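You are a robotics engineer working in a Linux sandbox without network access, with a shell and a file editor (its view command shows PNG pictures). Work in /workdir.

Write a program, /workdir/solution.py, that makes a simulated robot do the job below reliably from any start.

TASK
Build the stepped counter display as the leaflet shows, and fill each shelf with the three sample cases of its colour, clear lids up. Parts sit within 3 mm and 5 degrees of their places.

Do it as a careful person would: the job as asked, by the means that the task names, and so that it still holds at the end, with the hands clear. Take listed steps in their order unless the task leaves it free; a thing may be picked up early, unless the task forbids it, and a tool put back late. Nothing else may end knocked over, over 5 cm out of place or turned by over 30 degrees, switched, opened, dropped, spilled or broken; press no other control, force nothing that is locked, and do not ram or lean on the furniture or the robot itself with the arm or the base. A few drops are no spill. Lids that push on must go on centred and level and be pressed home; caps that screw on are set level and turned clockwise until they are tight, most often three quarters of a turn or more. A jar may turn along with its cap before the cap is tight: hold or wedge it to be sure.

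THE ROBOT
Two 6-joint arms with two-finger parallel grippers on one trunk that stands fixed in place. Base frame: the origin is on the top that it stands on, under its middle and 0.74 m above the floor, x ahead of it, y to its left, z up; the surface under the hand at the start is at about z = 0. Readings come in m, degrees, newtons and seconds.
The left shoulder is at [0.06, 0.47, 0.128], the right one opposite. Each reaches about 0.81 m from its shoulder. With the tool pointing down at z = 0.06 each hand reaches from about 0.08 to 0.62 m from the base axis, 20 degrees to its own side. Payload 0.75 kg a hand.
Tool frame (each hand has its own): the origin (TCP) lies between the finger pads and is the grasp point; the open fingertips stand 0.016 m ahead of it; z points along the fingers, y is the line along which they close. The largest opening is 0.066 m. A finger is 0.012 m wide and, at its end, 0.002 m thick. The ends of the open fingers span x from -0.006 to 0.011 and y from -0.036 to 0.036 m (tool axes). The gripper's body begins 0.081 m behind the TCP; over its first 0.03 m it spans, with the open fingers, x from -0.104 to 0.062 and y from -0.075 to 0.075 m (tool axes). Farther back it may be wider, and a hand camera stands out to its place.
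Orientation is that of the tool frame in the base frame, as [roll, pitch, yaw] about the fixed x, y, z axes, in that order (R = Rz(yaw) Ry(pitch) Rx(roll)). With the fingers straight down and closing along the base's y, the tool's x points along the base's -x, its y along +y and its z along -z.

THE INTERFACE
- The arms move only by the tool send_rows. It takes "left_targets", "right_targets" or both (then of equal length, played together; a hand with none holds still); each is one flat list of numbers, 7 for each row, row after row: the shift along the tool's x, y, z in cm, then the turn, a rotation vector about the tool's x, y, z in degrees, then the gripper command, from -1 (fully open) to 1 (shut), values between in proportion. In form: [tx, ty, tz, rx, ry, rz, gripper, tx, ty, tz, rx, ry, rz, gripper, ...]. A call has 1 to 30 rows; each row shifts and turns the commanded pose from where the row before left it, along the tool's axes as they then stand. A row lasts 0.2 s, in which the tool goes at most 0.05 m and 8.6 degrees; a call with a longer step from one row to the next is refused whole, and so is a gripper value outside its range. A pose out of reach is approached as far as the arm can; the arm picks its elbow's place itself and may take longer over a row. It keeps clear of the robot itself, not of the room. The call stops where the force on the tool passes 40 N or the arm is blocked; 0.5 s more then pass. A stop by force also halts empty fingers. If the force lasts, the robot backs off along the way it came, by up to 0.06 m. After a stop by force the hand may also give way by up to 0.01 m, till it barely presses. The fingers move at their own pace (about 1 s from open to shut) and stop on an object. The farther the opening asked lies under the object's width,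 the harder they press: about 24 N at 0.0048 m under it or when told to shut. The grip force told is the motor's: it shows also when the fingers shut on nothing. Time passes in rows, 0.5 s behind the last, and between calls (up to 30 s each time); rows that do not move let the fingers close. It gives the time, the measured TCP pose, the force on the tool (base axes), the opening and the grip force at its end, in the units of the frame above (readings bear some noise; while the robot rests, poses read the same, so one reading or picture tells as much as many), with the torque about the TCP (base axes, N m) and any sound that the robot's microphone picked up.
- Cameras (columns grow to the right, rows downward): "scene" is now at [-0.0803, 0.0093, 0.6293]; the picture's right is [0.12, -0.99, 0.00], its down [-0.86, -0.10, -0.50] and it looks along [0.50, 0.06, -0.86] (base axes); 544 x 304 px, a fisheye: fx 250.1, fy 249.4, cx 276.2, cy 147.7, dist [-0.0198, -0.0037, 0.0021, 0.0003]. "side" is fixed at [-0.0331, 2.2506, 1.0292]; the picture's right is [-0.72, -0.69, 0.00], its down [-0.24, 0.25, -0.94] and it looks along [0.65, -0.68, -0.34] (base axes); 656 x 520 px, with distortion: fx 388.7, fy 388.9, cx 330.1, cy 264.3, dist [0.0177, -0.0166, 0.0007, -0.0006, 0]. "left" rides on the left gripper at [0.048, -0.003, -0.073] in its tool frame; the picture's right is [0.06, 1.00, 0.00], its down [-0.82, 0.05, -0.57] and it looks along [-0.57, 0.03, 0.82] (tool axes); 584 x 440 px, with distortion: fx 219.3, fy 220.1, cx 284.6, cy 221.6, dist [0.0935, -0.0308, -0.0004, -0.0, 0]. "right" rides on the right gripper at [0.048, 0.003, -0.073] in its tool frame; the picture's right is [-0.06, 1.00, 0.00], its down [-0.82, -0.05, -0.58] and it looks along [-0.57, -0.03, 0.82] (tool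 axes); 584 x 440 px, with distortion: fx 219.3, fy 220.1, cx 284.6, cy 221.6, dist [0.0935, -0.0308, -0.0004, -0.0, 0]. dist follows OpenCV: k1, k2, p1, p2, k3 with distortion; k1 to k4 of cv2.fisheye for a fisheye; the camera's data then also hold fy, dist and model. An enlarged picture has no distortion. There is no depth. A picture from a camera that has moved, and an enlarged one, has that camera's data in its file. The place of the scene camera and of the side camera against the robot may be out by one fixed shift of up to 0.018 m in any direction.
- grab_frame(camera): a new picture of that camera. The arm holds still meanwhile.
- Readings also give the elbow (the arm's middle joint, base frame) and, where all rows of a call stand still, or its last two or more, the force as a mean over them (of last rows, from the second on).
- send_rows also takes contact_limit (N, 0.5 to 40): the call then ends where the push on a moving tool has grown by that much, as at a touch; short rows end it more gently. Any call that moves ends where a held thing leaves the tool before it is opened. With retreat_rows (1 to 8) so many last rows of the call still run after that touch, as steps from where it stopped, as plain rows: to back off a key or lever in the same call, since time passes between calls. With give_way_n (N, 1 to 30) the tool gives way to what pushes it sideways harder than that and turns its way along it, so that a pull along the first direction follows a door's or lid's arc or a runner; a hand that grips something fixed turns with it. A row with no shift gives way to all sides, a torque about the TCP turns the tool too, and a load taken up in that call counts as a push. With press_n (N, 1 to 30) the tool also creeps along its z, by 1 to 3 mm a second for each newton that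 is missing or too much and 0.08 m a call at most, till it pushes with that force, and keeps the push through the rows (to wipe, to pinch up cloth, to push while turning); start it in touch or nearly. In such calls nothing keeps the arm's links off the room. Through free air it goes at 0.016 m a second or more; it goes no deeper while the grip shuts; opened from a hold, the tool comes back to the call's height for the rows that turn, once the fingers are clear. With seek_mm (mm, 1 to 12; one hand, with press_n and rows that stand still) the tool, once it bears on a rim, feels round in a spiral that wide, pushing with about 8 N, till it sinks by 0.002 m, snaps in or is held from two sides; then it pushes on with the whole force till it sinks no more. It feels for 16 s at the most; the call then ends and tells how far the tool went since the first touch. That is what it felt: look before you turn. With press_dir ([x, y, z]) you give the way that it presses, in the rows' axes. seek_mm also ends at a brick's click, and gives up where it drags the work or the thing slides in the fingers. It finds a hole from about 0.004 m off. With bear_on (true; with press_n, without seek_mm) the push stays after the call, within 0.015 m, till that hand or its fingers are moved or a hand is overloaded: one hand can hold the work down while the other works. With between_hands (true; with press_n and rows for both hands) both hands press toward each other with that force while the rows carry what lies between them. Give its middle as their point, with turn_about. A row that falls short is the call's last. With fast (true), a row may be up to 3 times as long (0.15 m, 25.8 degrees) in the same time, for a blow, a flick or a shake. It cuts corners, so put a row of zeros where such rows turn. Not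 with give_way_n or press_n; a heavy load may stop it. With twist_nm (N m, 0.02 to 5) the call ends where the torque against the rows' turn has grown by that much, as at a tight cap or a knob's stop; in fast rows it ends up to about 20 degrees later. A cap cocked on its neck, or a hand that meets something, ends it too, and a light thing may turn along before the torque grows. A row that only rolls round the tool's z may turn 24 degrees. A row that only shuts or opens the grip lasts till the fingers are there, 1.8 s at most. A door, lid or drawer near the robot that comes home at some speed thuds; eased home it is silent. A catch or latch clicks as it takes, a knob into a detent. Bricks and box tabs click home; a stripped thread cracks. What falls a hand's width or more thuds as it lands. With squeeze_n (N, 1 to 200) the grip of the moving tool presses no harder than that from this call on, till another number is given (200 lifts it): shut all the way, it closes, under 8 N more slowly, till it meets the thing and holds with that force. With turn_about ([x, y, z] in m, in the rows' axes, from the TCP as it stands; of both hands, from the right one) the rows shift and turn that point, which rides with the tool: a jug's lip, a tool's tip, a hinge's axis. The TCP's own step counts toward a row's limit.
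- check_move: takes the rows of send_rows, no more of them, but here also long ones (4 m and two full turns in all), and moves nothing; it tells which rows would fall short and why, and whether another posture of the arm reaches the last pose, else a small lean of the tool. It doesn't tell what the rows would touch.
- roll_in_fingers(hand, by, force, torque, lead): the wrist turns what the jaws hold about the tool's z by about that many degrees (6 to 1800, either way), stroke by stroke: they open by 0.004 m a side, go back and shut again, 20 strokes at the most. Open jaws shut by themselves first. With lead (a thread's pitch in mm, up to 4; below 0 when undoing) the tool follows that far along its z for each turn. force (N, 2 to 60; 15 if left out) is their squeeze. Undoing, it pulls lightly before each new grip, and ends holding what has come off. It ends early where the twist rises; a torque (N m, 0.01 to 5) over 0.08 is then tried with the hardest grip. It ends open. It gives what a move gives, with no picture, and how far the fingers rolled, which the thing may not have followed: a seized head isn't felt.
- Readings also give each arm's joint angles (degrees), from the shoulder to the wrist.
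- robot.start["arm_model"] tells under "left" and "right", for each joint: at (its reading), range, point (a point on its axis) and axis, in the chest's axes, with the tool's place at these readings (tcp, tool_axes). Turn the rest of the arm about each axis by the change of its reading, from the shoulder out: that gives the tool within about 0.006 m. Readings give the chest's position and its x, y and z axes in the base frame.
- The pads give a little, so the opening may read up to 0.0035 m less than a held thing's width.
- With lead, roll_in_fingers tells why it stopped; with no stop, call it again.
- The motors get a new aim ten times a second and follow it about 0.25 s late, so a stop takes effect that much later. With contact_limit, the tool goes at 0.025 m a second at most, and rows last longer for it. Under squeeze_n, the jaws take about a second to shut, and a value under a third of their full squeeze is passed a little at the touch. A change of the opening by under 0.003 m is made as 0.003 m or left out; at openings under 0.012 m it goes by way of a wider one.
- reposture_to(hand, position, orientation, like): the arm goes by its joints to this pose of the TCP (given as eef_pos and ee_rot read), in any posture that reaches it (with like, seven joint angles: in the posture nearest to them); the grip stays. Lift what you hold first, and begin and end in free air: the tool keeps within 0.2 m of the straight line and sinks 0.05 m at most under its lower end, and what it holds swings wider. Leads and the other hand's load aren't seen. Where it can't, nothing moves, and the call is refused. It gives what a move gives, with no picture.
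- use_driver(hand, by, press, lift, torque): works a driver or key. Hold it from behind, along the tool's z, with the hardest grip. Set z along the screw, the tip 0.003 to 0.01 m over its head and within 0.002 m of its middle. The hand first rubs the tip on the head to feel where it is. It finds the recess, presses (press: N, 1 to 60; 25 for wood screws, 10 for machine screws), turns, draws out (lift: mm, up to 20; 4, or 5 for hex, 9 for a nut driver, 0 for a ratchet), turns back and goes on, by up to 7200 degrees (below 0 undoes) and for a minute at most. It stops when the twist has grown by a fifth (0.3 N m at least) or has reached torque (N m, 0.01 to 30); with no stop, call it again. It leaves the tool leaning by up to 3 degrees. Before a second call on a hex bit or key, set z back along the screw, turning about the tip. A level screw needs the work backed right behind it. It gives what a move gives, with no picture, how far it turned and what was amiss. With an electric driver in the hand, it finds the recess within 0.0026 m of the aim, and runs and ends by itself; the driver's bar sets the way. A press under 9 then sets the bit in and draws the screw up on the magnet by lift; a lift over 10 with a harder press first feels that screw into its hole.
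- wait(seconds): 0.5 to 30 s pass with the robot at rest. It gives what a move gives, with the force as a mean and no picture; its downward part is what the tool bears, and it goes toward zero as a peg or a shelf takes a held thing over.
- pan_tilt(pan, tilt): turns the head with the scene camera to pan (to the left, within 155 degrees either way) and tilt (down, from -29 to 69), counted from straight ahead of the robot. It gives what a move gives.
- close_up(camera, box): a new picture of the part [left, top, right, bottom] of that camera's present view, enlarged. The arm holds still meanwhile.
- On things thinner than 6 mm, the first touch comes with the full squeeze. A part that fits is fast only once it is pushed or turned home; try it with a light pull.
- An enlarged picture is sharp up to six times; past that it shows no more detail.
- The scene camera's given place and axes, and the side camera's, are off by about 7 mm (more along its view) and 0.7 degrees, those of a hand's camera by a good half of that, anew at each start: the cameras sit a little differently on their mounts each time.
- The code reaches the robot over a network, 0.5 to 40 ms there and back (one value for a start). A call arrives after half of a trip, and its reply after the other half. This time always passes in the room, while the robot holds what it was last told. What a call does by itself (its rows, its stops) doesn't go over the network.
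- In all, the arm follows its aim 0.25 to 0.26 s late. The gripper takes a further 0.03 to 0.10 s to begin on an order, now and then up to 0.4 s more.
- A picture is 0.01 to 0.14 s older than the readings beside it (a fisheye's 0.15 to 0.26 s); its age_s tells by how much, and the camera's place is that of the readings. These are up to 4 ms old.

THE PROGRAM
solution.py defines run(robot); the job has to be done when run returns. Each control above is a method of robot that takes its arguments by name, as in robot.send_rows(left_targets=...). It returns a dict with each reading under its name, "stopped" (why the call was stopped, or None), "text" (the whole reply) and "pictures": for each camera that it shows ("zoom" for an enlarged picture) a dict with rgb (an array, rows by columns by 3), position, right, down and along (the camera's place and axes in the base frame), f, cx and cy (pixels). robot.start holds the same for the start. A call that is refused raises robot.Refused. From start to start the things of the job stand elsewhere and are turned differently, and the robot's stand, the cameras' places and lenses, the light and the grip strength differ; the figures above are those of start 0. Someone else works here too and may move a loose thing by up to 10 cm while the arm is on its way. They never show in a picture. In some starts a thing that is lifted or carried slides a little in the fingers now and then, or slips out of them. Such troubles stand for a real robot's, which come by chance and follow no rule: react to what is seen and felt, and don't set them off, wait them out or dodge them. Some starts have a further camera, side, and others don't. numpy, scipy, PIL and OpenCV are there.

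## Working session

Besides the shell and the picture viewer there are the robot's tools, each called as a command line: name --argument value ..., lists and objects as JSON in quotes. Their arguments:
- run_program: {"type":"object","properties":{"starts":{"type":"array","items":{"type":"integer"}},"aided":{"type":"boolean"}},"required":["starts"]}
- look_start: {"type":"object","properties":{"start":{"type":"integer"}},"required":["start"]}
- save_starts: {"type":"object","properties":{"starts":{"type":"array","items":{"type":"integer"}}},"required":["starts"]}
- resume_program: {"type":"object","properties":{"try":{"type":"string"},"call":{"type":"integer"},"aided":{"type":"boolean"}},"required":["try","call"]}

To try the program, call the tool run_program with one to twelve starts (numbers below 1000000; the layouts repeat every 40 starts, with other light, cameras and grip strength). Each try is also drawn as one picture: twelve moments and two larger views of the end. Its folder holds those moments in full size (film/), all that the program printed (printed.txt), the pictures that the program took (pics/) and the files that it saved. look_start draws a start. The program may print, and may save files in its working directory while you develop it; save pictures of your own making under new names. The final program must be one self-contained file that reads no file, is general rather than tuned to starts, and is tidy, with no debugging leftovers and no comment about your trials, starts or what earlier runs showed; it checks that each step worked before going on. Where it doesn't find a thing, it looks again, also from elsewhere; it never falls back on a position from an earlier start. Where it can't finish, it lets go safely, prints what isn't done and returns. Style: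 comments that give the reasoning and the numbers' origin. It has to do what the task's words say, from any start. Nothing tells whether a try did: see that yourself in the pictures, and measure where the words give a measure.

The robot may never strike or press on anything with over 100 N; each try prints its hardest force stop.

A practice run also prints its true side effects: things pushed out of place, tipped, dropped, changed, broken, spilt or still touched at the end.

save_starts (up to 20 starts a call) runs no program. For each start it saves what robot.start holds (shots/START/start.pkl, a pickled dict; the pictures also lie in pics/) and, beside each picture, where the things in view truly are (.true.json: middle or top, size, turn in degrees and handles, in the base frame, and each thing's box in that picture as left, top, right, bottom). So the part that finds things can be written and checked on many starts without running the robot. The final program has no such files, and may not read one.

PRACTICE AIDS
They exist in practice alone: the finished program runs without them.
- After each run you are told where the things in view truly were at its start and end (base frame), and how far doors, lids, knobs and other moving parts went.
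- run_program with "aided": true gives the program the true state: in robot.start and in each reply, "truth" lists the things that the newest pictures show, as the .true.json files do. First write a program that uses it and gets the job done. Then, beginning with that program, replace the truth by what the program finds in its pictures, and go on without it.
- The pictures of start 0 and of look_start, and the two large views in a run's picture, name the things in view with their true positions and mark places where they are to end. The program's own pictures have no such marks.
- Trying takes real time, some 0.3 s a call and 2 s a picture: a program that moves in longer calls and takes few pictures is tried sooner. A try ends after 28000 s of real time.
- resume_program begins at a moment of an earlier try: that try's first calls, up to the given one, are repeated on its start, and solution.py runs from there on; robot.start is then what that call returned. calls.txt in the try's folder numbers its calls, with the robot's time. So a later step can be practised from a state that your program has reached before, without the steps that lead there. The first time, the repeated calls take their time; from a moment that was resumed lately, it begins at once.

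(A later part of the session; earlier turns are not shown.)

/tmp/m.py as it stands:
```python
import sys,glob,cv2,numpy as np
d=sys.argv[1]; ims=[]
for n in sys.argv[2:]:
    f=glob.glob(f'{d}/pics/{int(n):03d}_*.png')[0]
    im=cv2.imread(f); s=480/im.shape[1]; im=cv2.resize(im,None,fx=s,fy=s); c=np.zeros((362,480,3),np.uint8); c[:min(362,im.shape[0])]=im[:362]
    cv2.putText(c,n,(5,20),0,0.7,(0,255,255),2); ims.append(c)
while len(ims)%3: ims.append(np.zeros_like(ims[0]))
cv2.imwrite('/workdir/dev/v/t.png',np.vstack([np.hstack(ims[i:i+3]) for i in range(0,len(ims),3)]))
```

View /workdir/dev/v/t.png

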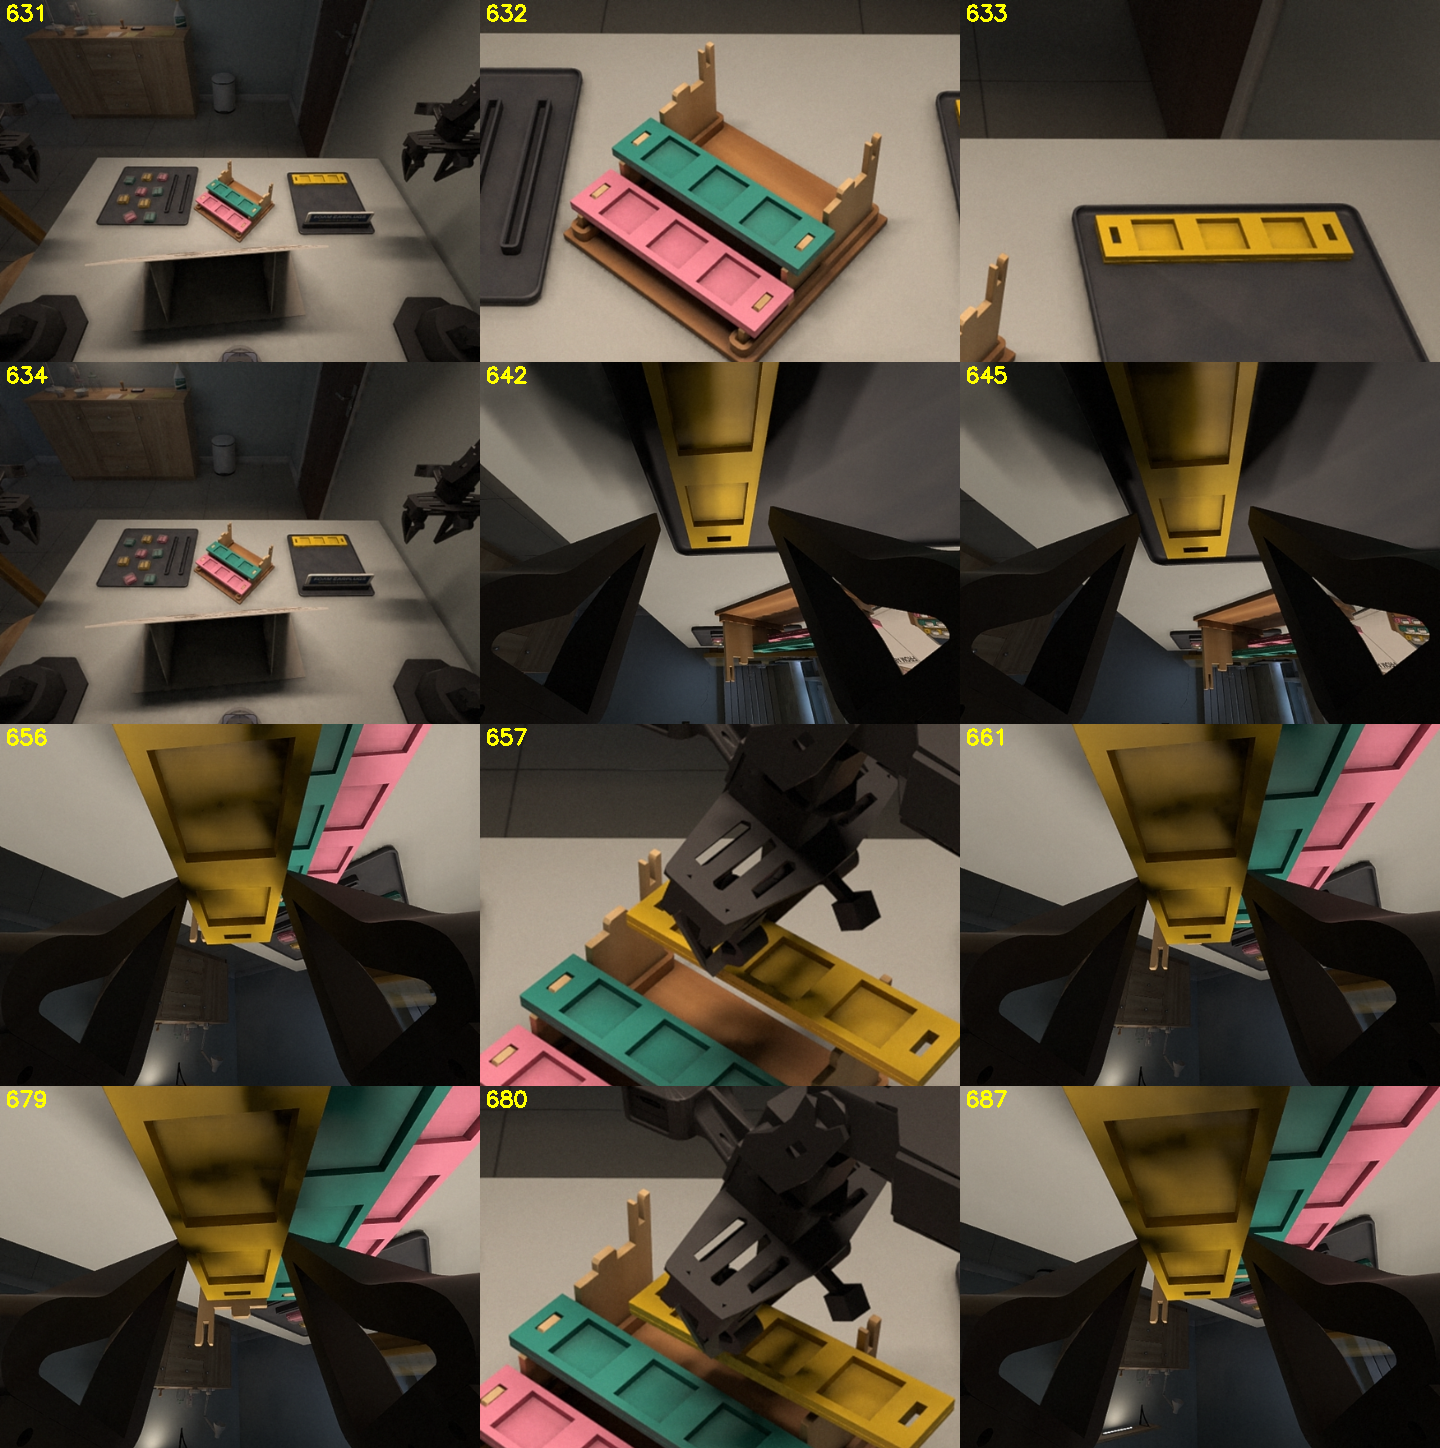

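```bash
cd /workdir/runs; python3 /tmp/m.py 085_start213 359 370 378 382 392 393 431 436 448 449 581 598; cat /workdir/src/i_build.py | sed -n 76,222p
```

```text
    def shift_shelf(self, shelf):
        """Slides a shelf to where it is easier to take, if there is such a place and a hold; tells whether it did."""
        way = self.shelf_way(shelf)
        if way and len(self.tried) < 12:  # or else sliding seems to lead nowhere
            self.slide(shelf, way)
            return True

    def look_out(self, point, distances, attempt):
        """Takes a free hand to where its camera sees the point, from another side at each attempt; gives its arm."""
        for arm in sorted(self.arms, key=lambda arm: norm(arm.chain.shoulder - point)):
            lookouts = [] if arm.held else self.lookouts(arm, point, distances)
            if lookouts:
                self.travel(arm, lookouts[5 * attempt % len(lookouts)])
                return arm

    def second_look(self, part, base, seat):
        """Inspects a doubted part once more; tells whether it sits on its seat after all."""
        arm = self.look_out(part.T[:3, 3], (0.07, 0.1, 0.15), self.troubles)
        return arm and self.inspect(arm, part, base, seat, True)

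    def locate(self, last):
        """Looks closely for a missing part, as it may lie tilted or on the display: where its colour shows, and where it was."""
        def around(T, by):
            return np.concatenate([carry(T, last.shape.corners) + shift for shift in product((-by, by), (-by, by), (0,))])

        last.local = self.resting(last)
        part = Body(last.name, last.shape, last.T, colour=last.colour)
        guesses = self.missing(part) and (self.sight_fallen(part, self.scene_view(around(last.T, 0.09)))
                                          or self.sight_fallen(part, self.wide_view())) or [last.T]
        log('sighted', show(inv(last.T) @ guesses[0]), show(guesses[0]))
        if part.name == 'shelf':  # its patch cannot be mistaken, and the hands have to keep off it
            last.local = guesses[0]
        # On the shelf of its own colour a case makes no patch, so later attempts look there too.
        spots = [last.T, guesses[0]] + [shelf.T @ flat(0, y * MM, SHELF_TOP * MM, 0) for y in POCKETS
                                        for shelf in self.named('shelf', part.colour) if part.name == 'case']
        spots = [guesses[0]] + [spots[(2 * self.troubles - back) % len(spots)] for back in (2, 1)]
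        for attempt, rest in enumerate(spots, self.troubles - 1):
            arm = self.missing(part) and self.look_out(carry(rest, part.shape.middle), (0.11, 0.15, 0.19), attempt)
            if not arm:
                break
            under = min([self.plinth, self.tray_at(rest[:3, 3])],
                        key=lambda thing: gap(thing.T, rest)[0] * MM - thing.shape.radius)
            with suppress(Lost):
                self.look(arm, under, True)
                views = [self.hand_view(arm, around(rest, 0.04)), self.scene_view(around(rest, 0.04))]
                quality = self.match_fallen(part, rest, guesses[:8], views)
                log('fallen', part.name, round(quality, 2), show(inv(rest) @ part.T), show(part.T))
                if quality > CLEAR[part.name] + 0.05:
                    # What stands in a holder has to be gripped upright; aslant it would wedge and lift the tray.
                    in_holder = part.name in HOLDERS and under is not self.plinth
                    level = max(gap(part.T, self.levelled(part))) < (10 if in_holder else 2)
                    part.put(self.levelled(part) if level else part.T, None if level else under)
                    self.things.append(part)
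                    self.fallen = None if last is self.fallen else self.fallen
                    break
        self.park()

    def rescue(self, part):
        """Lays a part down anew if that can be done; the job then goes on with a fresh look at it."""
        plan = part.name in RESCUES and self.best_rescue(part)
        if plan:
            arm, hold, width, opening, place, angle = plan
            log('RESCUE', arm.name, show(hold), width, show(place), angle)
            self.carrying = None
            self.fetch(arm, part, hold, opening, width)
            self.lay_down(arm, hold, opening, place, angle)
            self.lose(part)
            raise Trouble(f'the {part.colour} {part.name} had to be laid down anew')

    def pick(self, name, colour, seat):
        """Of the loose parts of this kind and the two arms, the pair that does best: arm, part and way."""
        parts = [part for part in self.named(name, colour) if part.seat is None]
        if not parts or self.strays():  # a lost part may lie in the way
            self.search(name, colour)
            parts = [part for part in self.named(name, colour) if part.seat is None]
        # What lies askew on the display is in the way of the others.
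        parts = [part for part in parts if part.askew] or parts
        options = []
        for part in parts:
            for arm in sorted(self.arms, key=lambda arm: norm(arm.chain.shoulder - part.T[:3, 3])):
                options.append((arm, part, self.choose(arm, part, seat)))
                if options[-1][2][0] > 0.15:
                    break
        return max(options, key=lambda option: option[2][0])

    def fill(self, name, colour, base, seat):
        """Does one step toward filling this place."""
        arm = next((arm for arm in self.arms if arm.held), None)
        if arm is None:
            arm, part, (merit, hold, opening, T) = self.pick(name, colour, base.T @ seat)
            turned = merit and inv(base.T) @ T
            log('FILL', name, colour, show(seat)[:3], arm.name, round(merit, 2), show(part.T), hold is not None and show(hold))
            # A shelf may lie too close to something, or at the end of the arm's reach, where it steers poorly.
            if name == 'shelf' and not part.askew and (not merit or arm.chain.joints(part.T @ hold)[2] < 38):
                if self.shift_shelf(part):
                    return
            if part.askew and gap(part.T, base.T @ seat)[0] < 25 and self.second_look(part, base, seat):
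                return
            if merit < 0.1 * part.askew + 1e-6:
                self.rescue(part)
            if not merit:
                self.stand = None
                raise Trouble(f'no hand can bring the {colour} {name} to its place')
            self.carrying = base, turned
            self.fetch(arm, part, hold, opening, GRIPS[name][0])
        part, (base, seat) = arm.held, self.carrying
        self.insert(arm, base, seat)
        self.let_go(arm, base.T @ seat, base)
        self.inspect(arm, part, base, seat)

    def search(self, name, colour):
        """Looks for a missing part with the scene camera, then with the hands' cameras from above."""
        count = len(self.named(name, colour)) + 1
        if not self.troubles:  # after a trouble it has just looked
            self.park()
            self.survey()
        for x, y in product((0.4, 0.55, 0.27), (0, 0.3, -0.3)):
            arm = len(self.named(name, colour)) < count and self.look_out((x, y, 0), (0.15, 0.19), self.troubles)
            if arm:
                arm.note(self.robot.wait(seconds=0.5))
                self.views = [self.hand_view(arm)]
                self.find_new(name, colour, count, self.views[0])
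        if len(self.named(name, colour)) < count:
            raise Trouble(f'the {colour} {name} is nowhere to be seen')

    def step(self):
        """Does the next piece of the job; tells whether there was one."""
        for arm in self.arms:
            if not arm.bias.looks:
                self.sight_in(arm, self.troubles)
        if not self.places():
            self.park()
            self.survey()
        if not self.places():
            return False
        name, colour, base, seat = self.places()[0]
        # The plinth is not slid while a part is in a hand or may lie loose on it.
        busy = any(arm.held for arm in self.arms) or self.strays() or self.stand is not None and any(t.askew for t in self.things)
        if name in ('cheek', 'shelf') and self.stand != (name == 'cheek') and not busy:
            self.park()
            self.survey()
            self.make_room()
            self.stand_plinth(name == 'cheek')
        else:
            self.fill(name, colour, base, seat)
        return True
```

View /workdir/dev/v/t.png

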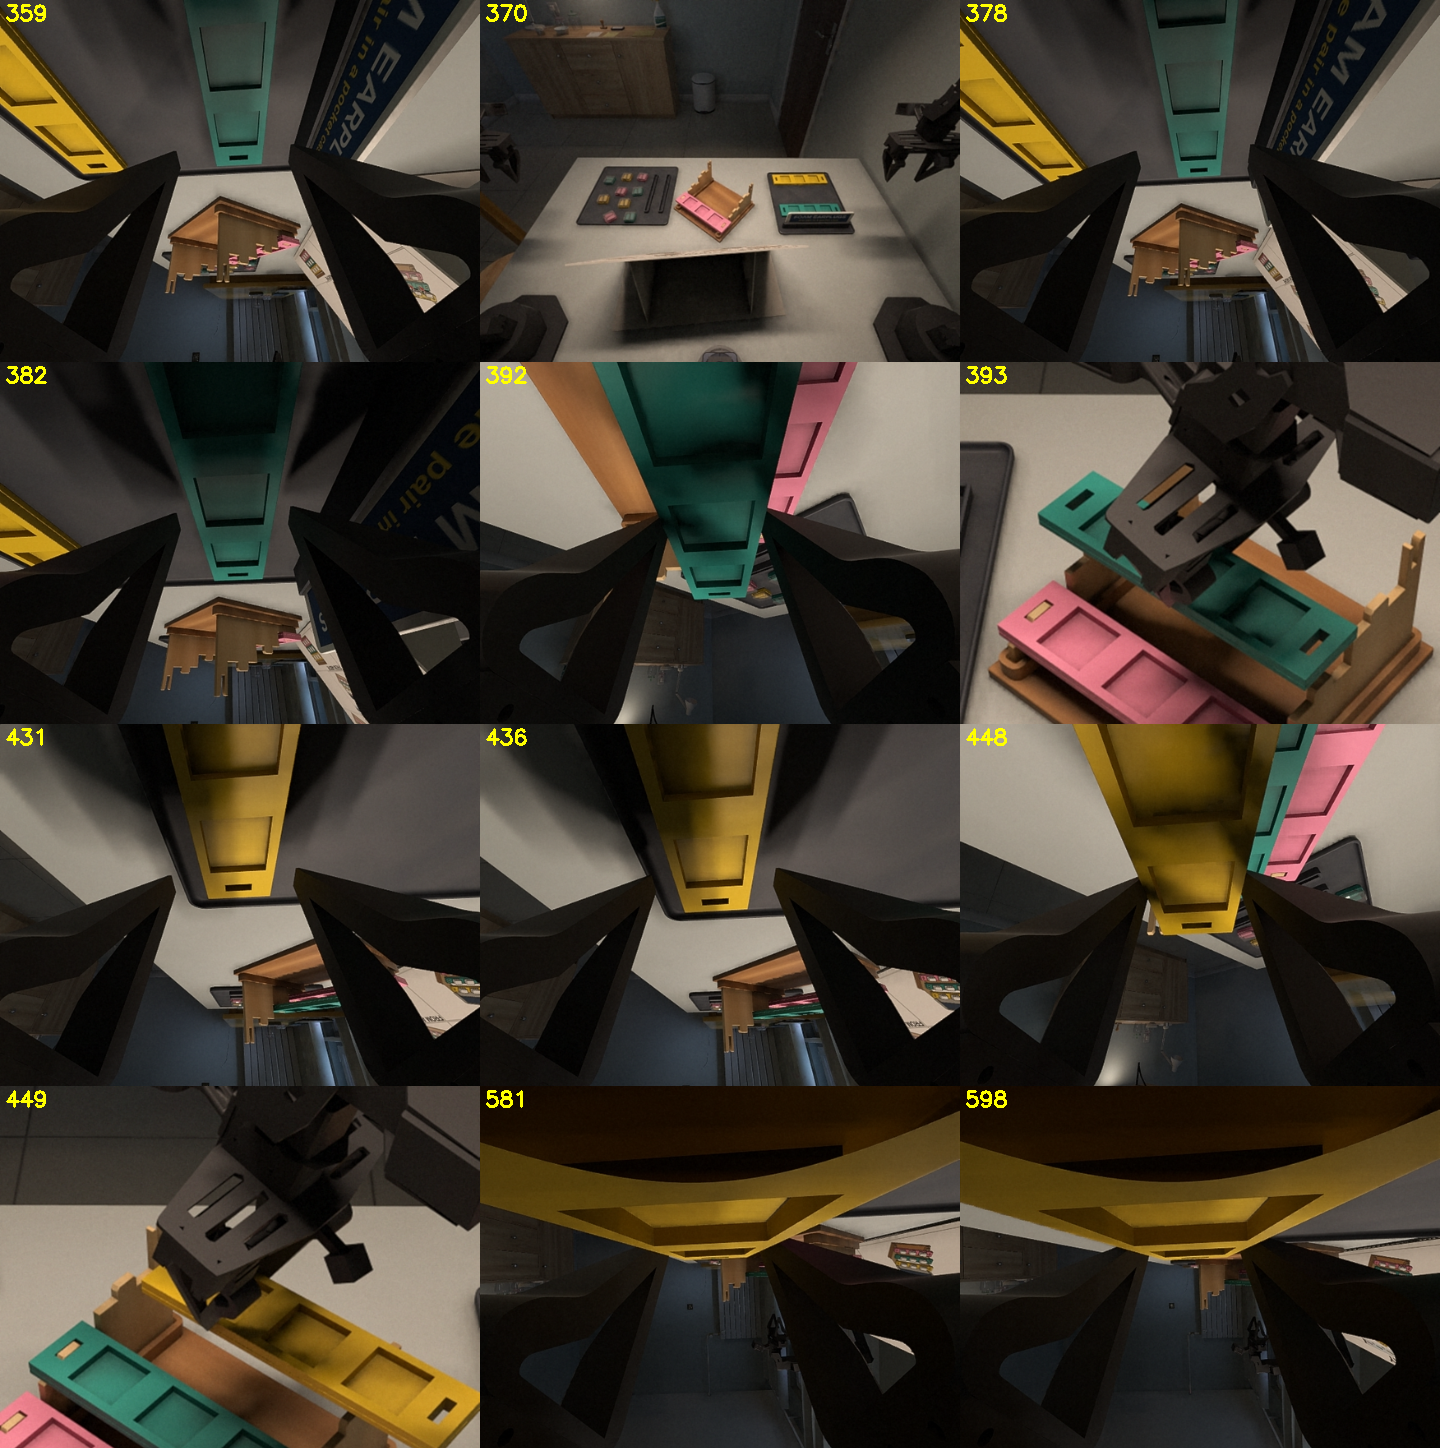

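```bash
cd /workdir/src; cat f_scene.py
```

```text
from e_arm import *


# ------------------------------------------------------------------ finding the things

TABLE = np.array([[0.22, -0.56], [0.72, 0.56]])  # the part of the table's top where things are looked for
HOLDERS = {'cheek': (92, 8, 12), 'header': (8, 105, 25)}
# The parts, those first that hide others or stand free: name, colour and how many.
KINDS = [('shelf', 'yellow', 1), ('shelf', 'pink', 1), ('cheek', 'wood', 2), ('header', 'blue', 1), ('shelf', 'teal', 1),
         *(('case', colour, 3) for colour in STEPS)]
GRIPPED = {name: count for name, _, count in KINDS}
LEVEL = spread((1, 1, 0.2), (0.05, 0.05, 0.5))  # how well a thing that stands level is known after a fit
SEATED = spread((0.4, 0.3, 0.2), (0.3, 0.1, 0.2))  # and a part on the display
# The share of a thing's edges that has to show where it is believed to be; about half of what a good view gives.
CLEAR = {'plinth': 0.38, 'cheek': 0.42, 'shelf': 0.5, 'case': 0.36, 'header': 0.45, 'tray': 0.4, 'easel': 0.25}


def on_table(points):
    return ((points[..., :2] > TABLE[0]) & (points[..., :2] < TABLE[1])).all(-1)


class Scene:
    """What is known of the things on the table. Their frame is that of the scene camera, set level."""

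    def __init__(self, robot):
        self.robot = robot
        self.left, self.right = self.arms = Arm(robot, 'left'), Arm(robot, 'right')
        self.shapes = {'plinth': plinth_shape(), 'cheek': cheek_shape(), 'shelf': shelf_shape(), 'case': case_shape(),
                       'header': header_shape(), 'easel': easel_shape(),
                       'board': block_shape((-96, 96), (-103, 103), (0, BOARD))}
        self.things, self.views, self.doubted = [], [], []
        self.head = self.lens = self.white = None
        self.fallen = None  # the part that last left the fingers or the display, where it probably lies
        self.level = False

    def named(self, name, colour=None):
        return [thing for thing in self.things if thing.name == name and colour in (None, thing.colour)]

    @property
    def plinth(self):
        return self.named('plinth')[0]

    def missing(self, part):
        return len(self.named(part.name, part.colour)) < GRIPPED[part.name]

    def strays(self):
        return [part for part in [self.fallen] if part and self.missing(part)]

    def blockers(self):
        return self.things + self.left.figure.bodies + self.right.figure.bodies

    def aim_head(self, pan, tilt):
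        self.robot.pan_tilt(pan=pan, tilt=tilt)
        self.robot.wait(seconds=0.5)
        self.lens = self.robot.grab_frame(camera='scene')['pictures']['scene']
        self.head = Body('head', local=pose(self.lens['position']))

    def scene_view(self, points, aspect=1.0, least=70):
        turn = pose(turn=camera_pose(self.lens)[:3, :3])
        box = box_around(carry(inv(self.head.T @ turn), points), self.lens, aspect, least)
        picture = self.robot.close_up(camera='scene', box=box)['pictures']['zoom']
        camera = Body('camera', local=pose(turn=camera_pose(picture)[:3, :3]), parent=self.head)
        if self.white is None:
            view = View(picture, camera)
            grid = np.stack(np.meshgrid(*np.linspace(*TABLE, 60).T, 0), -1)[:, :, 0]
            self.white = white_of(view.sample(view.rgb, view.project(grid)))
        return View(picture, camera, self.white)

    def hand_view(self, arm, points=None, least=130):
        """The hand camera's view of the points, or all of its view."""
        box = [0, 0, *arm.lens['rgb'].shape[1::-1]]
        if points is not None:
            eye = arm.mount.T @ pose(turn=arm.lens_pose[:3, :3])
            box = box_around(carry(inv(eye), points), arm.lens, box[3] / box[2], least)
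        picture = self.robot.close_up(camera=arm.name, box=box)['pictures']['zoom']
        if arm.white is None:
            arm.white = white_of(picture['rgb'].astype(float))
        camera = Body('camera', local=pose(turn=(inv(arm.reading.T) @ camera_pose(picture))[:3, :3]), parent=arm.mount)
        return View(picture, camera, arm.white)

    def find_fingers(self, arm):
        """The camera sits some mm off its given place; the outline of the open fingers shows where it is.

        They are nearly as dark as the trays. So the hand turns, and each pixel is taken where it is brightest.
        """
        fingers, views = arm.figure.fingers, []
        for turn in (0, 80, 40, -80, -40):
            arm.follow([arm.parking @ flat(0, 0, 0, turn)])
            arm.note(self.robot.wait(seconds=0.5))
            views.append(self.hand_view(arm, carry(arm.hand.T, np.array(list(product((-15, 20), (-55, 55), (-5, 25)))) * MM)))
        arm.follow([arm.parking])
        # All below a third of the table's brightness is made equal, which hides the edges within the fingers.
        rgb, (cx, cy) = np.max([view.rgb for view in views], 0).clip(50), views[0].centre
        view = View({'rgb': rgb, 'f': views[0].f, 'cx': cx, 'cy': cy}, views[0].camera)
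        fit = Fit([(view, fingers)], {arm.mount: spread(4.5, 0.45)}, [])
        starts = [[pose(arm.lens_pose[:3, 3] + arm.lens_pose[:3, 2] * ahead * MM, rot('z', turn))]
                  for ahead, turn in product(range(-16, 17, 2), (-0.7, 0, 0.7))]
        fit.search(view, fingers, 60, starts, keep=30).refine()
        self.last_fit = fit  # DBG
        log('fingers', round(fit.quality(), 2), show(arm.mount.local @ pose(-arm.lens_pose[:3, 3])))

    def wide_view(self):
        self.views.append(self.scene_view(np.array(list(product((0.12, 0.74), (-0.55, 0.55), (0,)))), 0.6))
        return self.views[-1]

    def closer(self, centre, reach):
        """A sharp view of everything within reach of the centre, from this survey's pictures if one has it."""
        cube = np.array(list(product((-1, 1), (-1, 1), (-0.2, 0.4))))
        for view in self.views:
            if view.f > 700 and view.shows(centre + cube * reach):
                return view
        self.views.append(self.scene_view(centre + cube * max(1.1 * reach, 0.15)))
        return self.views[-1]

    def unexplained(self, view, thing):
        """The pixels of the thing's colour that no other thing accounts for, with letters and glints filled in."""
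        # Wood and yellow are alike, and they also show in the print and in glints on other parts.
        others = [other for other in self.things if other.colour and not other.rides_on(thing)
                  and thing.colour in ('wood', 'yellow', other.colour)]
        size = 1 + int(view.f / 600)
        mask = cv2.morphologyEx(view.coloured(thing.colour).astype(np.uint8), cv2.MORPH_CLOSE, np.ones((4 * size - 1,) * 2))
        return mask & ~view.covered(others, grow=size)

    def blobs(self, thing):
        """Middles of the unexplained patches of the thing's colour, largest first."""
        patches = []
        for view in self.views:
            _, _, stats, middles = cv2.connectedComponentsWithStats(self.unexplained(view, thing))
            points = view.on_level(middles[1:], thing.shape.middle[2])
            areas = stats[1:, cv2.CC_STAT_AREA] * (norm(points - view.camera.T[:3, 3]) / view.f) ** 2
            patches += [(a, p) for a, p in zip(areas, points) if a > 0.06 * thing.shape.radius ** 2 and on_table(p)]
        blobs = []
        for _, point in sorted(patches, key=lambda patch: -patch[0]):
            if all(norm(point - other) > 0.25 * thing.shape.radius + 0.005 for other in blobs):
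                blobs.append(point)
        return blobs

    def colour_share(self, view, thing):
        """How much of what the view should show of a thing has its colour."""
        seen = view.paint_on(thing, self.unexplained(view, thing), self.blockers())
        return seen.sum() / (len(seen) + 1)

    def lid_merit(self, part, views):
        """A factor on a fit: over 0.65 where a case's base shows the full colour and its lid does not, else under 0.4.

        The edges can hardly tell the two halves apart. The root forgives a base that lies in shadow.
        """
        if part.name != 'case':
            return 1
        lid, merit = Body('lid', part.shape, part.T @ part.shape.turned_over), 1
        for half in (part, lid):
            vivid = np.concatenate([view.paint_on(half, view.coloured(part.colour, True), self.blockers() + [part, lid])
                                    for view in views])
            merit *= (np.sum(vivid == (half is part)) + 20) / (len(vivid) + 20)  # a sliver of 20 dots decides nothing
        return np.cbrt(merit)

    def family(self, thing):
        return [other for other in self.things if other.rides_on(thing) and other is not thing] + [thing]

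    def floor_at(self, thing, point):
        """The height of what a thing stands on at this point: parts may be on a tray, the rest is on the table."""
        trays = self.named('tray')
        on_tray = not trays[1:] or any((np.abs(carry(inv(tray.T), point)) < tray.shape.corners.max(0))[:2].all()
                                       for tray in trays)
        return TRAY_FLOOR * MM * (thing.name in GRIPPED and on_tray)

    def levelled(self, thing):
        """The thing's pose if it stands level on the table or its tray."""
        return flat(*thing.T[:2, 3], self.floor_at(thing, thing.T[:3, 3]), yaw_of(thing.T))

    def settle(self, thing):
        """Sets right what is certain about a thing's pose, so that small errors cannot add up; gives the rest's spread."""
        if thing.askew:
            return spread(2.5, 4)
        thing.local = self.levelled(thing) if thing.parent is None else thing.seat
        return LEVEL if thing.parent is None else SEATED

    def forget(self, thing):
        self.things = [other for other in self.things if not other.rides_on(thing)]

    def match(self, thing, view, starts, reach):
        """Fits a thing that is within reach of one of these poses, and tells how much of its edge shows."""
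        bodies = self.family(thing)
        height, tilt = (1, 0.15) if self.level else (12, 0.6)
        thing.local = starts[len(starts) // 2]
        fit = Fit([(view, bodies)], {thing: spread((300, 300, height), (tilt, tilt, 1000))}, {*self.blockers(), thing})
        radius = reach * view.f / norm(thing.T[:3, 3] - view.camera.T[:3, 3])
        colour = {}
        if thing.colour:
            # Where another thing is, this one may be hidden.
            others = view.covered([other for other in self.things if other.colour and other not in bodies])
            colour = dict(paint=self.unexplained(view, thing) + 0.5 * others,
                          judge=lambda: self.colour_share(view, thing) ** 2)
        fit.search(view, bodies, radius, [[start] for start in starts], **colour)
        # Now that the turn is right, a second search settles where along its long edges the thing lies.
        return fit.search(view, bodies, 30, keep=3, **colour).refine().quality()

    def turns(self, thing, view, centre):
        """The thing's poses at the centre, turned every way; from one to the next its ends move by 6 pixels."""
        step = min(6 * norm(centre - view.camera.T[:3, 3]) / (view.f * thing.shape.radius) / DEG, 15)
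        period = 360 / len(thing.shape.alike) if not any(t.colour for t in self.family(thing)[:-1]) else 360
        return [flat(*centre[:2], self.floor_at(thing, centre), yaw) for yaw in np.arange(0, period, step)]

    def find(self, thing, given=None):
        """Tries the unexplained patches of the thing's colour till it fits one. given: the only view to use."""
        shape, best = thing.shape, (0, thing.T)
        blobs = self.blobs(thing)[:5]
        # The near part of a thing may be hidden; then its middle lies nearer than that of its patch.
        for blob in blobs[:1] + [blob - (0.25 * shape.radius, 0, 0) for blob in blobs[:1]] + blobs[1:]:
            view = given or self.closer(blob, shape.radius + 0.01)
            quality = self.match(thing, view, self.turns(thing, view, blob), 0.015 + 0.35 * shape.radius)
            share = self.colour_share(view, thing)
            log(f'find {thing.name} {thing.colour} {(thing.T[:3, 3] / MM).round(1)} {yaw_of(thing.T):.0f} q{quality:.2f} c{share:.2f}')
            if share > 0.4 and quality > best[0] and on_table(thing.T[:3, 3]):
                best = quality, thing.T
            if best[0] > CLEAR[thing.name] + 0.12:
                break
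        thing.local = best[1]
        return best[0] > CLEAR[thing.name]

    def find_new(self, name, colour, count=1, given=None):
        while len(self.named(name, colour)) < count:
            thing = Body(name, self.shapes[name], colour=colour)
            if name in HOLDERS and not self.named('tray')[1:]:
                self.things.append(Body('holder', holder_shape(*HOLDERS[name]), parent=thing))
            if not self.find(thing, given):
                return self.forget(thing)
            self.things.append(thing)

    def refind(self, thing, reach):
        """Fits a thing, with all that is on it, within reach of where it was; tells whether it is there."""
        before = thing.local
        view = self.closer(thing.T[:3, 3], thing.shape.radius + reach) if thing.name != 'easel' else self.wide_view()
        turn = min(reach / thing.shape.radius / DEG, 30)
        starts = [before @ flat(0, 0, 0, yaw) for yaw in np.linspace(-turn, turn, 2 * int(turn / 3) + 3)]
        stayed = Fit([(view, self.family(thing))], {thing: 2 * LEVEL}, self.blockers()).refine().quality(), thing.local
        moved = self.match(thing, view, starts, reach), thing.local
        quality, thing.local = moved if moved[0] > stayed[0] + 0.04 else stayed
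        share = self.colour_share(view, thing) if thing.colour else 1
        there = quality > CLEAR[thing.name] and share > 0.3
        log(f'refind {thing.name} {thing.colour} q{quality:.2f} c{share:.2f}', show(inv(before) @ thing.local), '' if there else 'GONE')
        thing.local = self.levelled(thing) if there else before
        return there

    def resting(self, part):
        """The part's pose after it has sunk straight down onto what is under it."""
        ghost = Body(part.name, part.shape, part.T)
        while carry(ghost.T, part.shape.corners)[:, 2].min() > 0.002 and (room := clearance([ghost], self.things, 0.01)) > -0.001:
            ghost.local = shifted(ghost.T, -UP * max(room, 0.002))
        return ghost.T

    def room_at(self, points):
        """How far each point is from the table and the things, below 0 inside them."""
        return np.min([points[:, 2]] + [solid.distance(carry(inv(thing.T), points))
                                        for thing in self.things for solid in thing.shape.solids], 0)

    def can_lie(self, part):
        """Whether the part's pose is one of rest: not sunk into the table or another thing, and borne round its middle."""
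        inner = carry(part.T, part.shape.painted)
        dots = np.concatenate([inner] + [carry(part.T, solid.dots) for solid in part.shape.solids])
        props = np.float32(dots[self.room_at(dots) < 0.007, :2])
        if np.mean(self.room_at(inner) < 0) > 0.25 or not len(props):
            return False
        return cv2.pointPolygonTest(cv2.convexHull(props), carry(part.T, part.shape.middle)[:2].tolist(), True) > -0.012

    def patch(self, view, part):
        """The pixels of the largest stray patch of the part's colour; a cheek in front does not cut it in two."""
        pixel = norm(part.T[:3, 3] - view.camera.T[:3, 3]) / view.f
        known = [thing for thing in self.things if thing.colour == part.colour or thing.name == 'header']
        mask = view.coloured(part.colour) & ~view.covered(known, grow=int(0.003 / pixel))
        mask &= on_table(view.on_level(np.stack(np.meshgrid(*map(np.arange, view.size)), -1), 0.02))
        mask = cv2.morphologyEx(mask.astype(np.uint8), cv2.MORPH_OPEN, np.ones((int(0.003 / pixel) + 1,) * 2))
        labels = mask * cv2.connectedComponents(cv2.dilate(mask, np.ones((int(0.015 / pixel),) * 2)))[1]
        areas = np.bincount(labels[labels > 0], minlength=1) * pixel ** 2
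        return (labels == areas.argmax()) & (areas.max() > 0.1 * part.shape.radius ** 2)

    def sight_fallen(self, part, view):
        """Likely poses, the best first, of a fallen part where its colour shows; none if it does not."""
        patch = self.patch(view, part)
        if not patch.any():
            return []
        middle, sides, angle = cv2.minAreaRect(cv2.findNonZero(patch.astype(np.uint8)))
        if part.name != 'shelf':
            ray = np.array([view.on_level(middle, z) for z in np.arange(0.12, -0.004, -0.002)])
            part.local = flat(*ray[np.argmax(self.room_at(ray) < 0.004)], yaw_of(part.T))
            return [self.resting(part)]
        # A shelf's length lies in the plane through the eye and the patch's length; it may slope by up to 50 degrees.
        angle = (angle + 90 * (sides[1] > sides[0])) * DEG
        ahead = unit(view.rays(middle))
        across = unit(np.cross(np.cross(ahead, view.rays(middle + np.array([np.cos(angle), np.sin(angle)]))), ahead))
        lengths = [across * np.cos(a) + ahead * np.sin(a) for a in np.arange(-75, 76, 3) * DEG]
        frames = [np.c_[unit(np.cross(y, UP)), y, unit(UP - y * y[2])] for y in lengths if abs(y[2]) < np.sin(50 * DEG)]
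        guesses = []
        for z, roll in product((0.015, 0.06), range(0, 360, 20)):
            fit = Fit([(view, [part])], {part: spread(20, 8)}, self.blockers() + [part])
            starts = [[part.shape.centred(view.on_level(middle, z), frame @ rot('y', roll))] for frame in frames]
            fit.search(view, [part], 0.04 * view.f / norm(part.T[:3, 3] - view.camera.T[:3, 3]), starts, patch, keep=3)
            guesses.append((fit.refine().merit() * fit.quality(), part.T))
        guesses = [T for _, T in sorted(guesses, key=lambda guess: -guess[0])[:12]]
        return [T for _, T in self.rank_fallen(part, guesses, [view])]

    def rank_fallen(self, part, guesses, views):
        """Refines each guess at a fallen part's pose. Gives how much of its edge shows, and the pose; the best first."""
        def refined(T):
            part.local = T
            for _ in range(2):
                fit = Fit([(view, [part]) for view in views], {part: np.r_[[0.004] * 3, part.shape.turns_by(0.0015)]},
                          self.blockers() + [part]).hunt().refine()
            # Edges of other things that show where the part would hide them tell against it.
            (found, expected), covered = fit.tally(), {view: np.uint8(view.covered([part], 2)) for view in views}
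            against = sum(p.view.sample(covered[p.view], p.pixels()[None])[0] @ p.match(1.0)[1] for p in known)
            quality = max(found - 0.3 * against, 0) / (expected + 3) * self.lid_merit(part, views)
            possible = self.can_lie(part)
            return -fit.merit(quality * (0.5 + 0.5 * possible)), quality * possible, part.local

        known = Fit([(view, self.things) for view in views], {view.camera: spread(0.5, 0.1) for view in views},
                    self.blockers()).refine().pieces
        results = sorted(map(refined, guesses), key=lambda result: result[0])
        # Its outline is the same when it is turned over.
        results += [refined(T @ part.shape.turned_over) for _, _, T in results[:2]]
        results.sort(key=lambda result: result[0])
        log('  guesses', [(-round(float(m)), round(float(q), 2), round(np.arccos(T[2, 2]) / DEG)) for m, q, T in results])
        part.local = results[0][2]  # DBG
        self.last_fit = Fit([(view, [part]) for view in views], {part: spread(0.01, 0.01)}, self.blockers() + [part]).refine()  # DBG
        return [result[1:] for result in results]

    def match_fallen(self, part, rest, guesses, views):
        """Fits a part that may have bounced and tumbled from its pose at rest, and tells how much of its edge shows."""
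        random, guesses, middle = np.random.default_rng(0), [rest, *guesses], carry(rest, part.shape.middle)
        # How wild the tries are, and by how much they are tipped over: a case may lie on any side.
        tries = [(0.3, 0), (1, 0), (1.5, 0)] + [(0.4, tipped) for tipped in range(30, 181, 30) if part.name == 'case']
        for (view, other), (wild, tipped) in product((views, views[::-1]), tries):
            steps = random.normal(size=(100, 6)) * np.r_[0.015, 0.015, 0.008, part.shape.turns_by(0.005) * (1, 1, 2)] * wild
            turns = [rot('z', yaw) @ rot('y', tipped) if part.name == 'case' else rest[:3, :3] for yaw in np.arange(100) * 3.6]
            starts = [[part.shape.centred(middle + step[:3], turn @ from_step(step)[:3, :3])] for step, turn in zip(steps, turns)]
            fit = Fit([(view, [part]) for view in views], {part: spread(15, 6)}, self.blockers() + [part])
            # Through its lid an upright case shows little colour.
            paint = ~view.covered(self.named(part.name)) * (0.3 + view.coloured(part.colour) * (tipped > 45))
            fit.search(view, [part], 0.03 * view.f / norm(middle - view.camera.T[:3, 3]), starts, paint,
                       lambda: self.lid_merit(part, [view]))
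            # One view leaves the distance open; the other settles it.
            ray = unit(carry(part.T, part.shape.middle) - view.camera.T[:3, 3])
            fit.search(other, [part], 8, [[shifted(part.T, ray * far * MM)] for far in range(-30, 31, 3)], keep=2,
                       judge=lambda: self.lid_merit(part, views))
            guesses.append(part.T)
        quality, part.local = self.rank_fallen(part, guesses, views)[0]
        return quality

    def check_display(self):
        """Doubts those of the display's uppermost parts that the scene camera does not see on their seats."""
        parts = self.family(self.plinth)[:-1]
        if parts and not self.strays():  # a part that is not yet found may hide them
            view = self.scene_view(np.concatenate([carry(part.T, part.shape.corners) for part in parts]))
            for part in parts:
                self.settle(part)
            fit = Fit([(view, parts + [self.plinth])], {self.plinth: LEVEL, **{part: SEATED for part in parts}},
                      self.blockers()).refine()
            log('display', [(part.name[:2], round(float(fit.quality(part)), 2)) for part in parts])
            for part in parts:
                bears = any(other.parent is part or (part.name == 'cheek' and other.name == 'shelf') for other in parts)
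                if not bears and fit.quality(part) < CLEAR[part.name] and fit.tally(part)[1] > 10 and part not in self.doubted:
                    self.doubted.append(part)
                    part.seat = None

    def verify(self):
        """Makes sure that each thing is where it was. A part that is not is forgotten, other things are followed."""
        self.views = []
        self.wide_view()
        missing = []
        for thing in [thing for thing in self.things if thing.parent is None]:
            if not self.refind(thing, 0.008):
                missing.append(thing)
        for thing in missing:
            if thing.name in GRIPPED:
                self.forget(thing)
        for thing in missing:
            if thing.name not in GRIPPED and not self.refind(thing, 0.11) and thing is self.plinth:
                before = thing.local
                if not self.find(thing):
                    thing.local = before
                    raise Lost(thing)

    def find_parts(self):
        for kind in KINDS:
            self.find_new(*kind)

    def survey(self):
        self.verify()
        self.find_parts()
        self.check_display()

    def find_easel(self):
        """The leaflet stands between the robot and the work, facing away."""
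        easel = Body('easel', self.shapes['easel'])
        starts = [flat(x, y, 0, yaw) for x, y, yaw in product(np.arange(0.24, 0.39, 0.028), np.arange(-0.24, 0.25, 0.03),
                                                              range(-18, 19, 3))]
        quality = self.match(easel, self.views[0], starts, 0.028)
        log('easel', (easel.T[:3, 3] / MM).round(1), round(yaw_of(easel.T), 1), round(quality, 2))
        if quality > 0.25:
            self.things.append(easel)

    def find_tray(self, parts, half_y):
        """A tray lies under these parts and is turned as the first of them."""
        tray = Body('tray', tray_shape(half_y))
        centre = np.mean([part.T[:3, 3] for part in parts], 0)
        view = self.closer(centre, 0.17)
        starts = [flat(*centre[:2], 0, yaw_of(parts[0].T) + turn) for turn in range(-6, 7, 2)]
        quality = self.match(tray, view, starts, 0.14)
        log('tray', (tray.T[:3, 3] / MM).round(1), round(yaw_of(tray.T), 1), round(quality, 2))
        if quality > 0.25:
            self.things.append(tray)

    def level_head(self):
        """Corrects the scene camera's height and tilt: the things' sizes are known and they stand level,
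        the plinth on the table and the rest on trays."""
        things = [thing for thing in self.things if thing.parent is None]
        fit = Fit([(view, [thing for thing in things if view.shows(thing.T[:3, 3])]) for view in self.views],
                  {self.head: spread((0, 0, 14), (0.8, 0.8, 0)),
                   **{thing: spread((30, 30, 0.2), (0.05, 0.05, 3)) for thing in things}}, self.blockers())
        fit.believed[1:] = [flat(*thing.T[:2, 3], TRAY_FLOOR * MM * (thing.name != 'plinth'), yaw_of(thing.T))
                            for thing in things]
        fit.refine(((4, 1.8), (4, 1.5), (3, 1.0)))
        self.level = True
        log('head', (to_step(inv(fit.believed[0]) @ self.head.T) / [MM, MM, MM, DEG, DEG, DEG]).round(2))

    def first_survey(self):
        # The first aim has the table's working part in the middle of the picture; the others are for looking again.
        for aim in ((0, 46), (8, 38), (-8, 54)):
            self.things, self.views = [], []
            self.aim_head(*aim)
            self.wide_view()
            for kind in [('plinth', 'wood')] + KINDS[:3]:
                self.find_new(*kind)
            if all(self.named(name) for name in ('plinth', 'cheek', 'shelf')):
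                break
        else:
            raise Trouble('the plinth or its parts are nowhere to be seen')
        self.level_head()
        self.find_easel()
        self.find_tray(self.named('cheek'), 150)
        self.find_new('header', 'blue')
        self.find_new('shelf', 'teal')
        self.find_tray(self.named('shelf') + self.named('header'), 120)
        for holder in self.named('holder'):
            holder.put(holder.T, min(self.named('tray'), key=lambda tray: gap(tray.T, holder.T)[0], default=None))
        self.find_parts()
```

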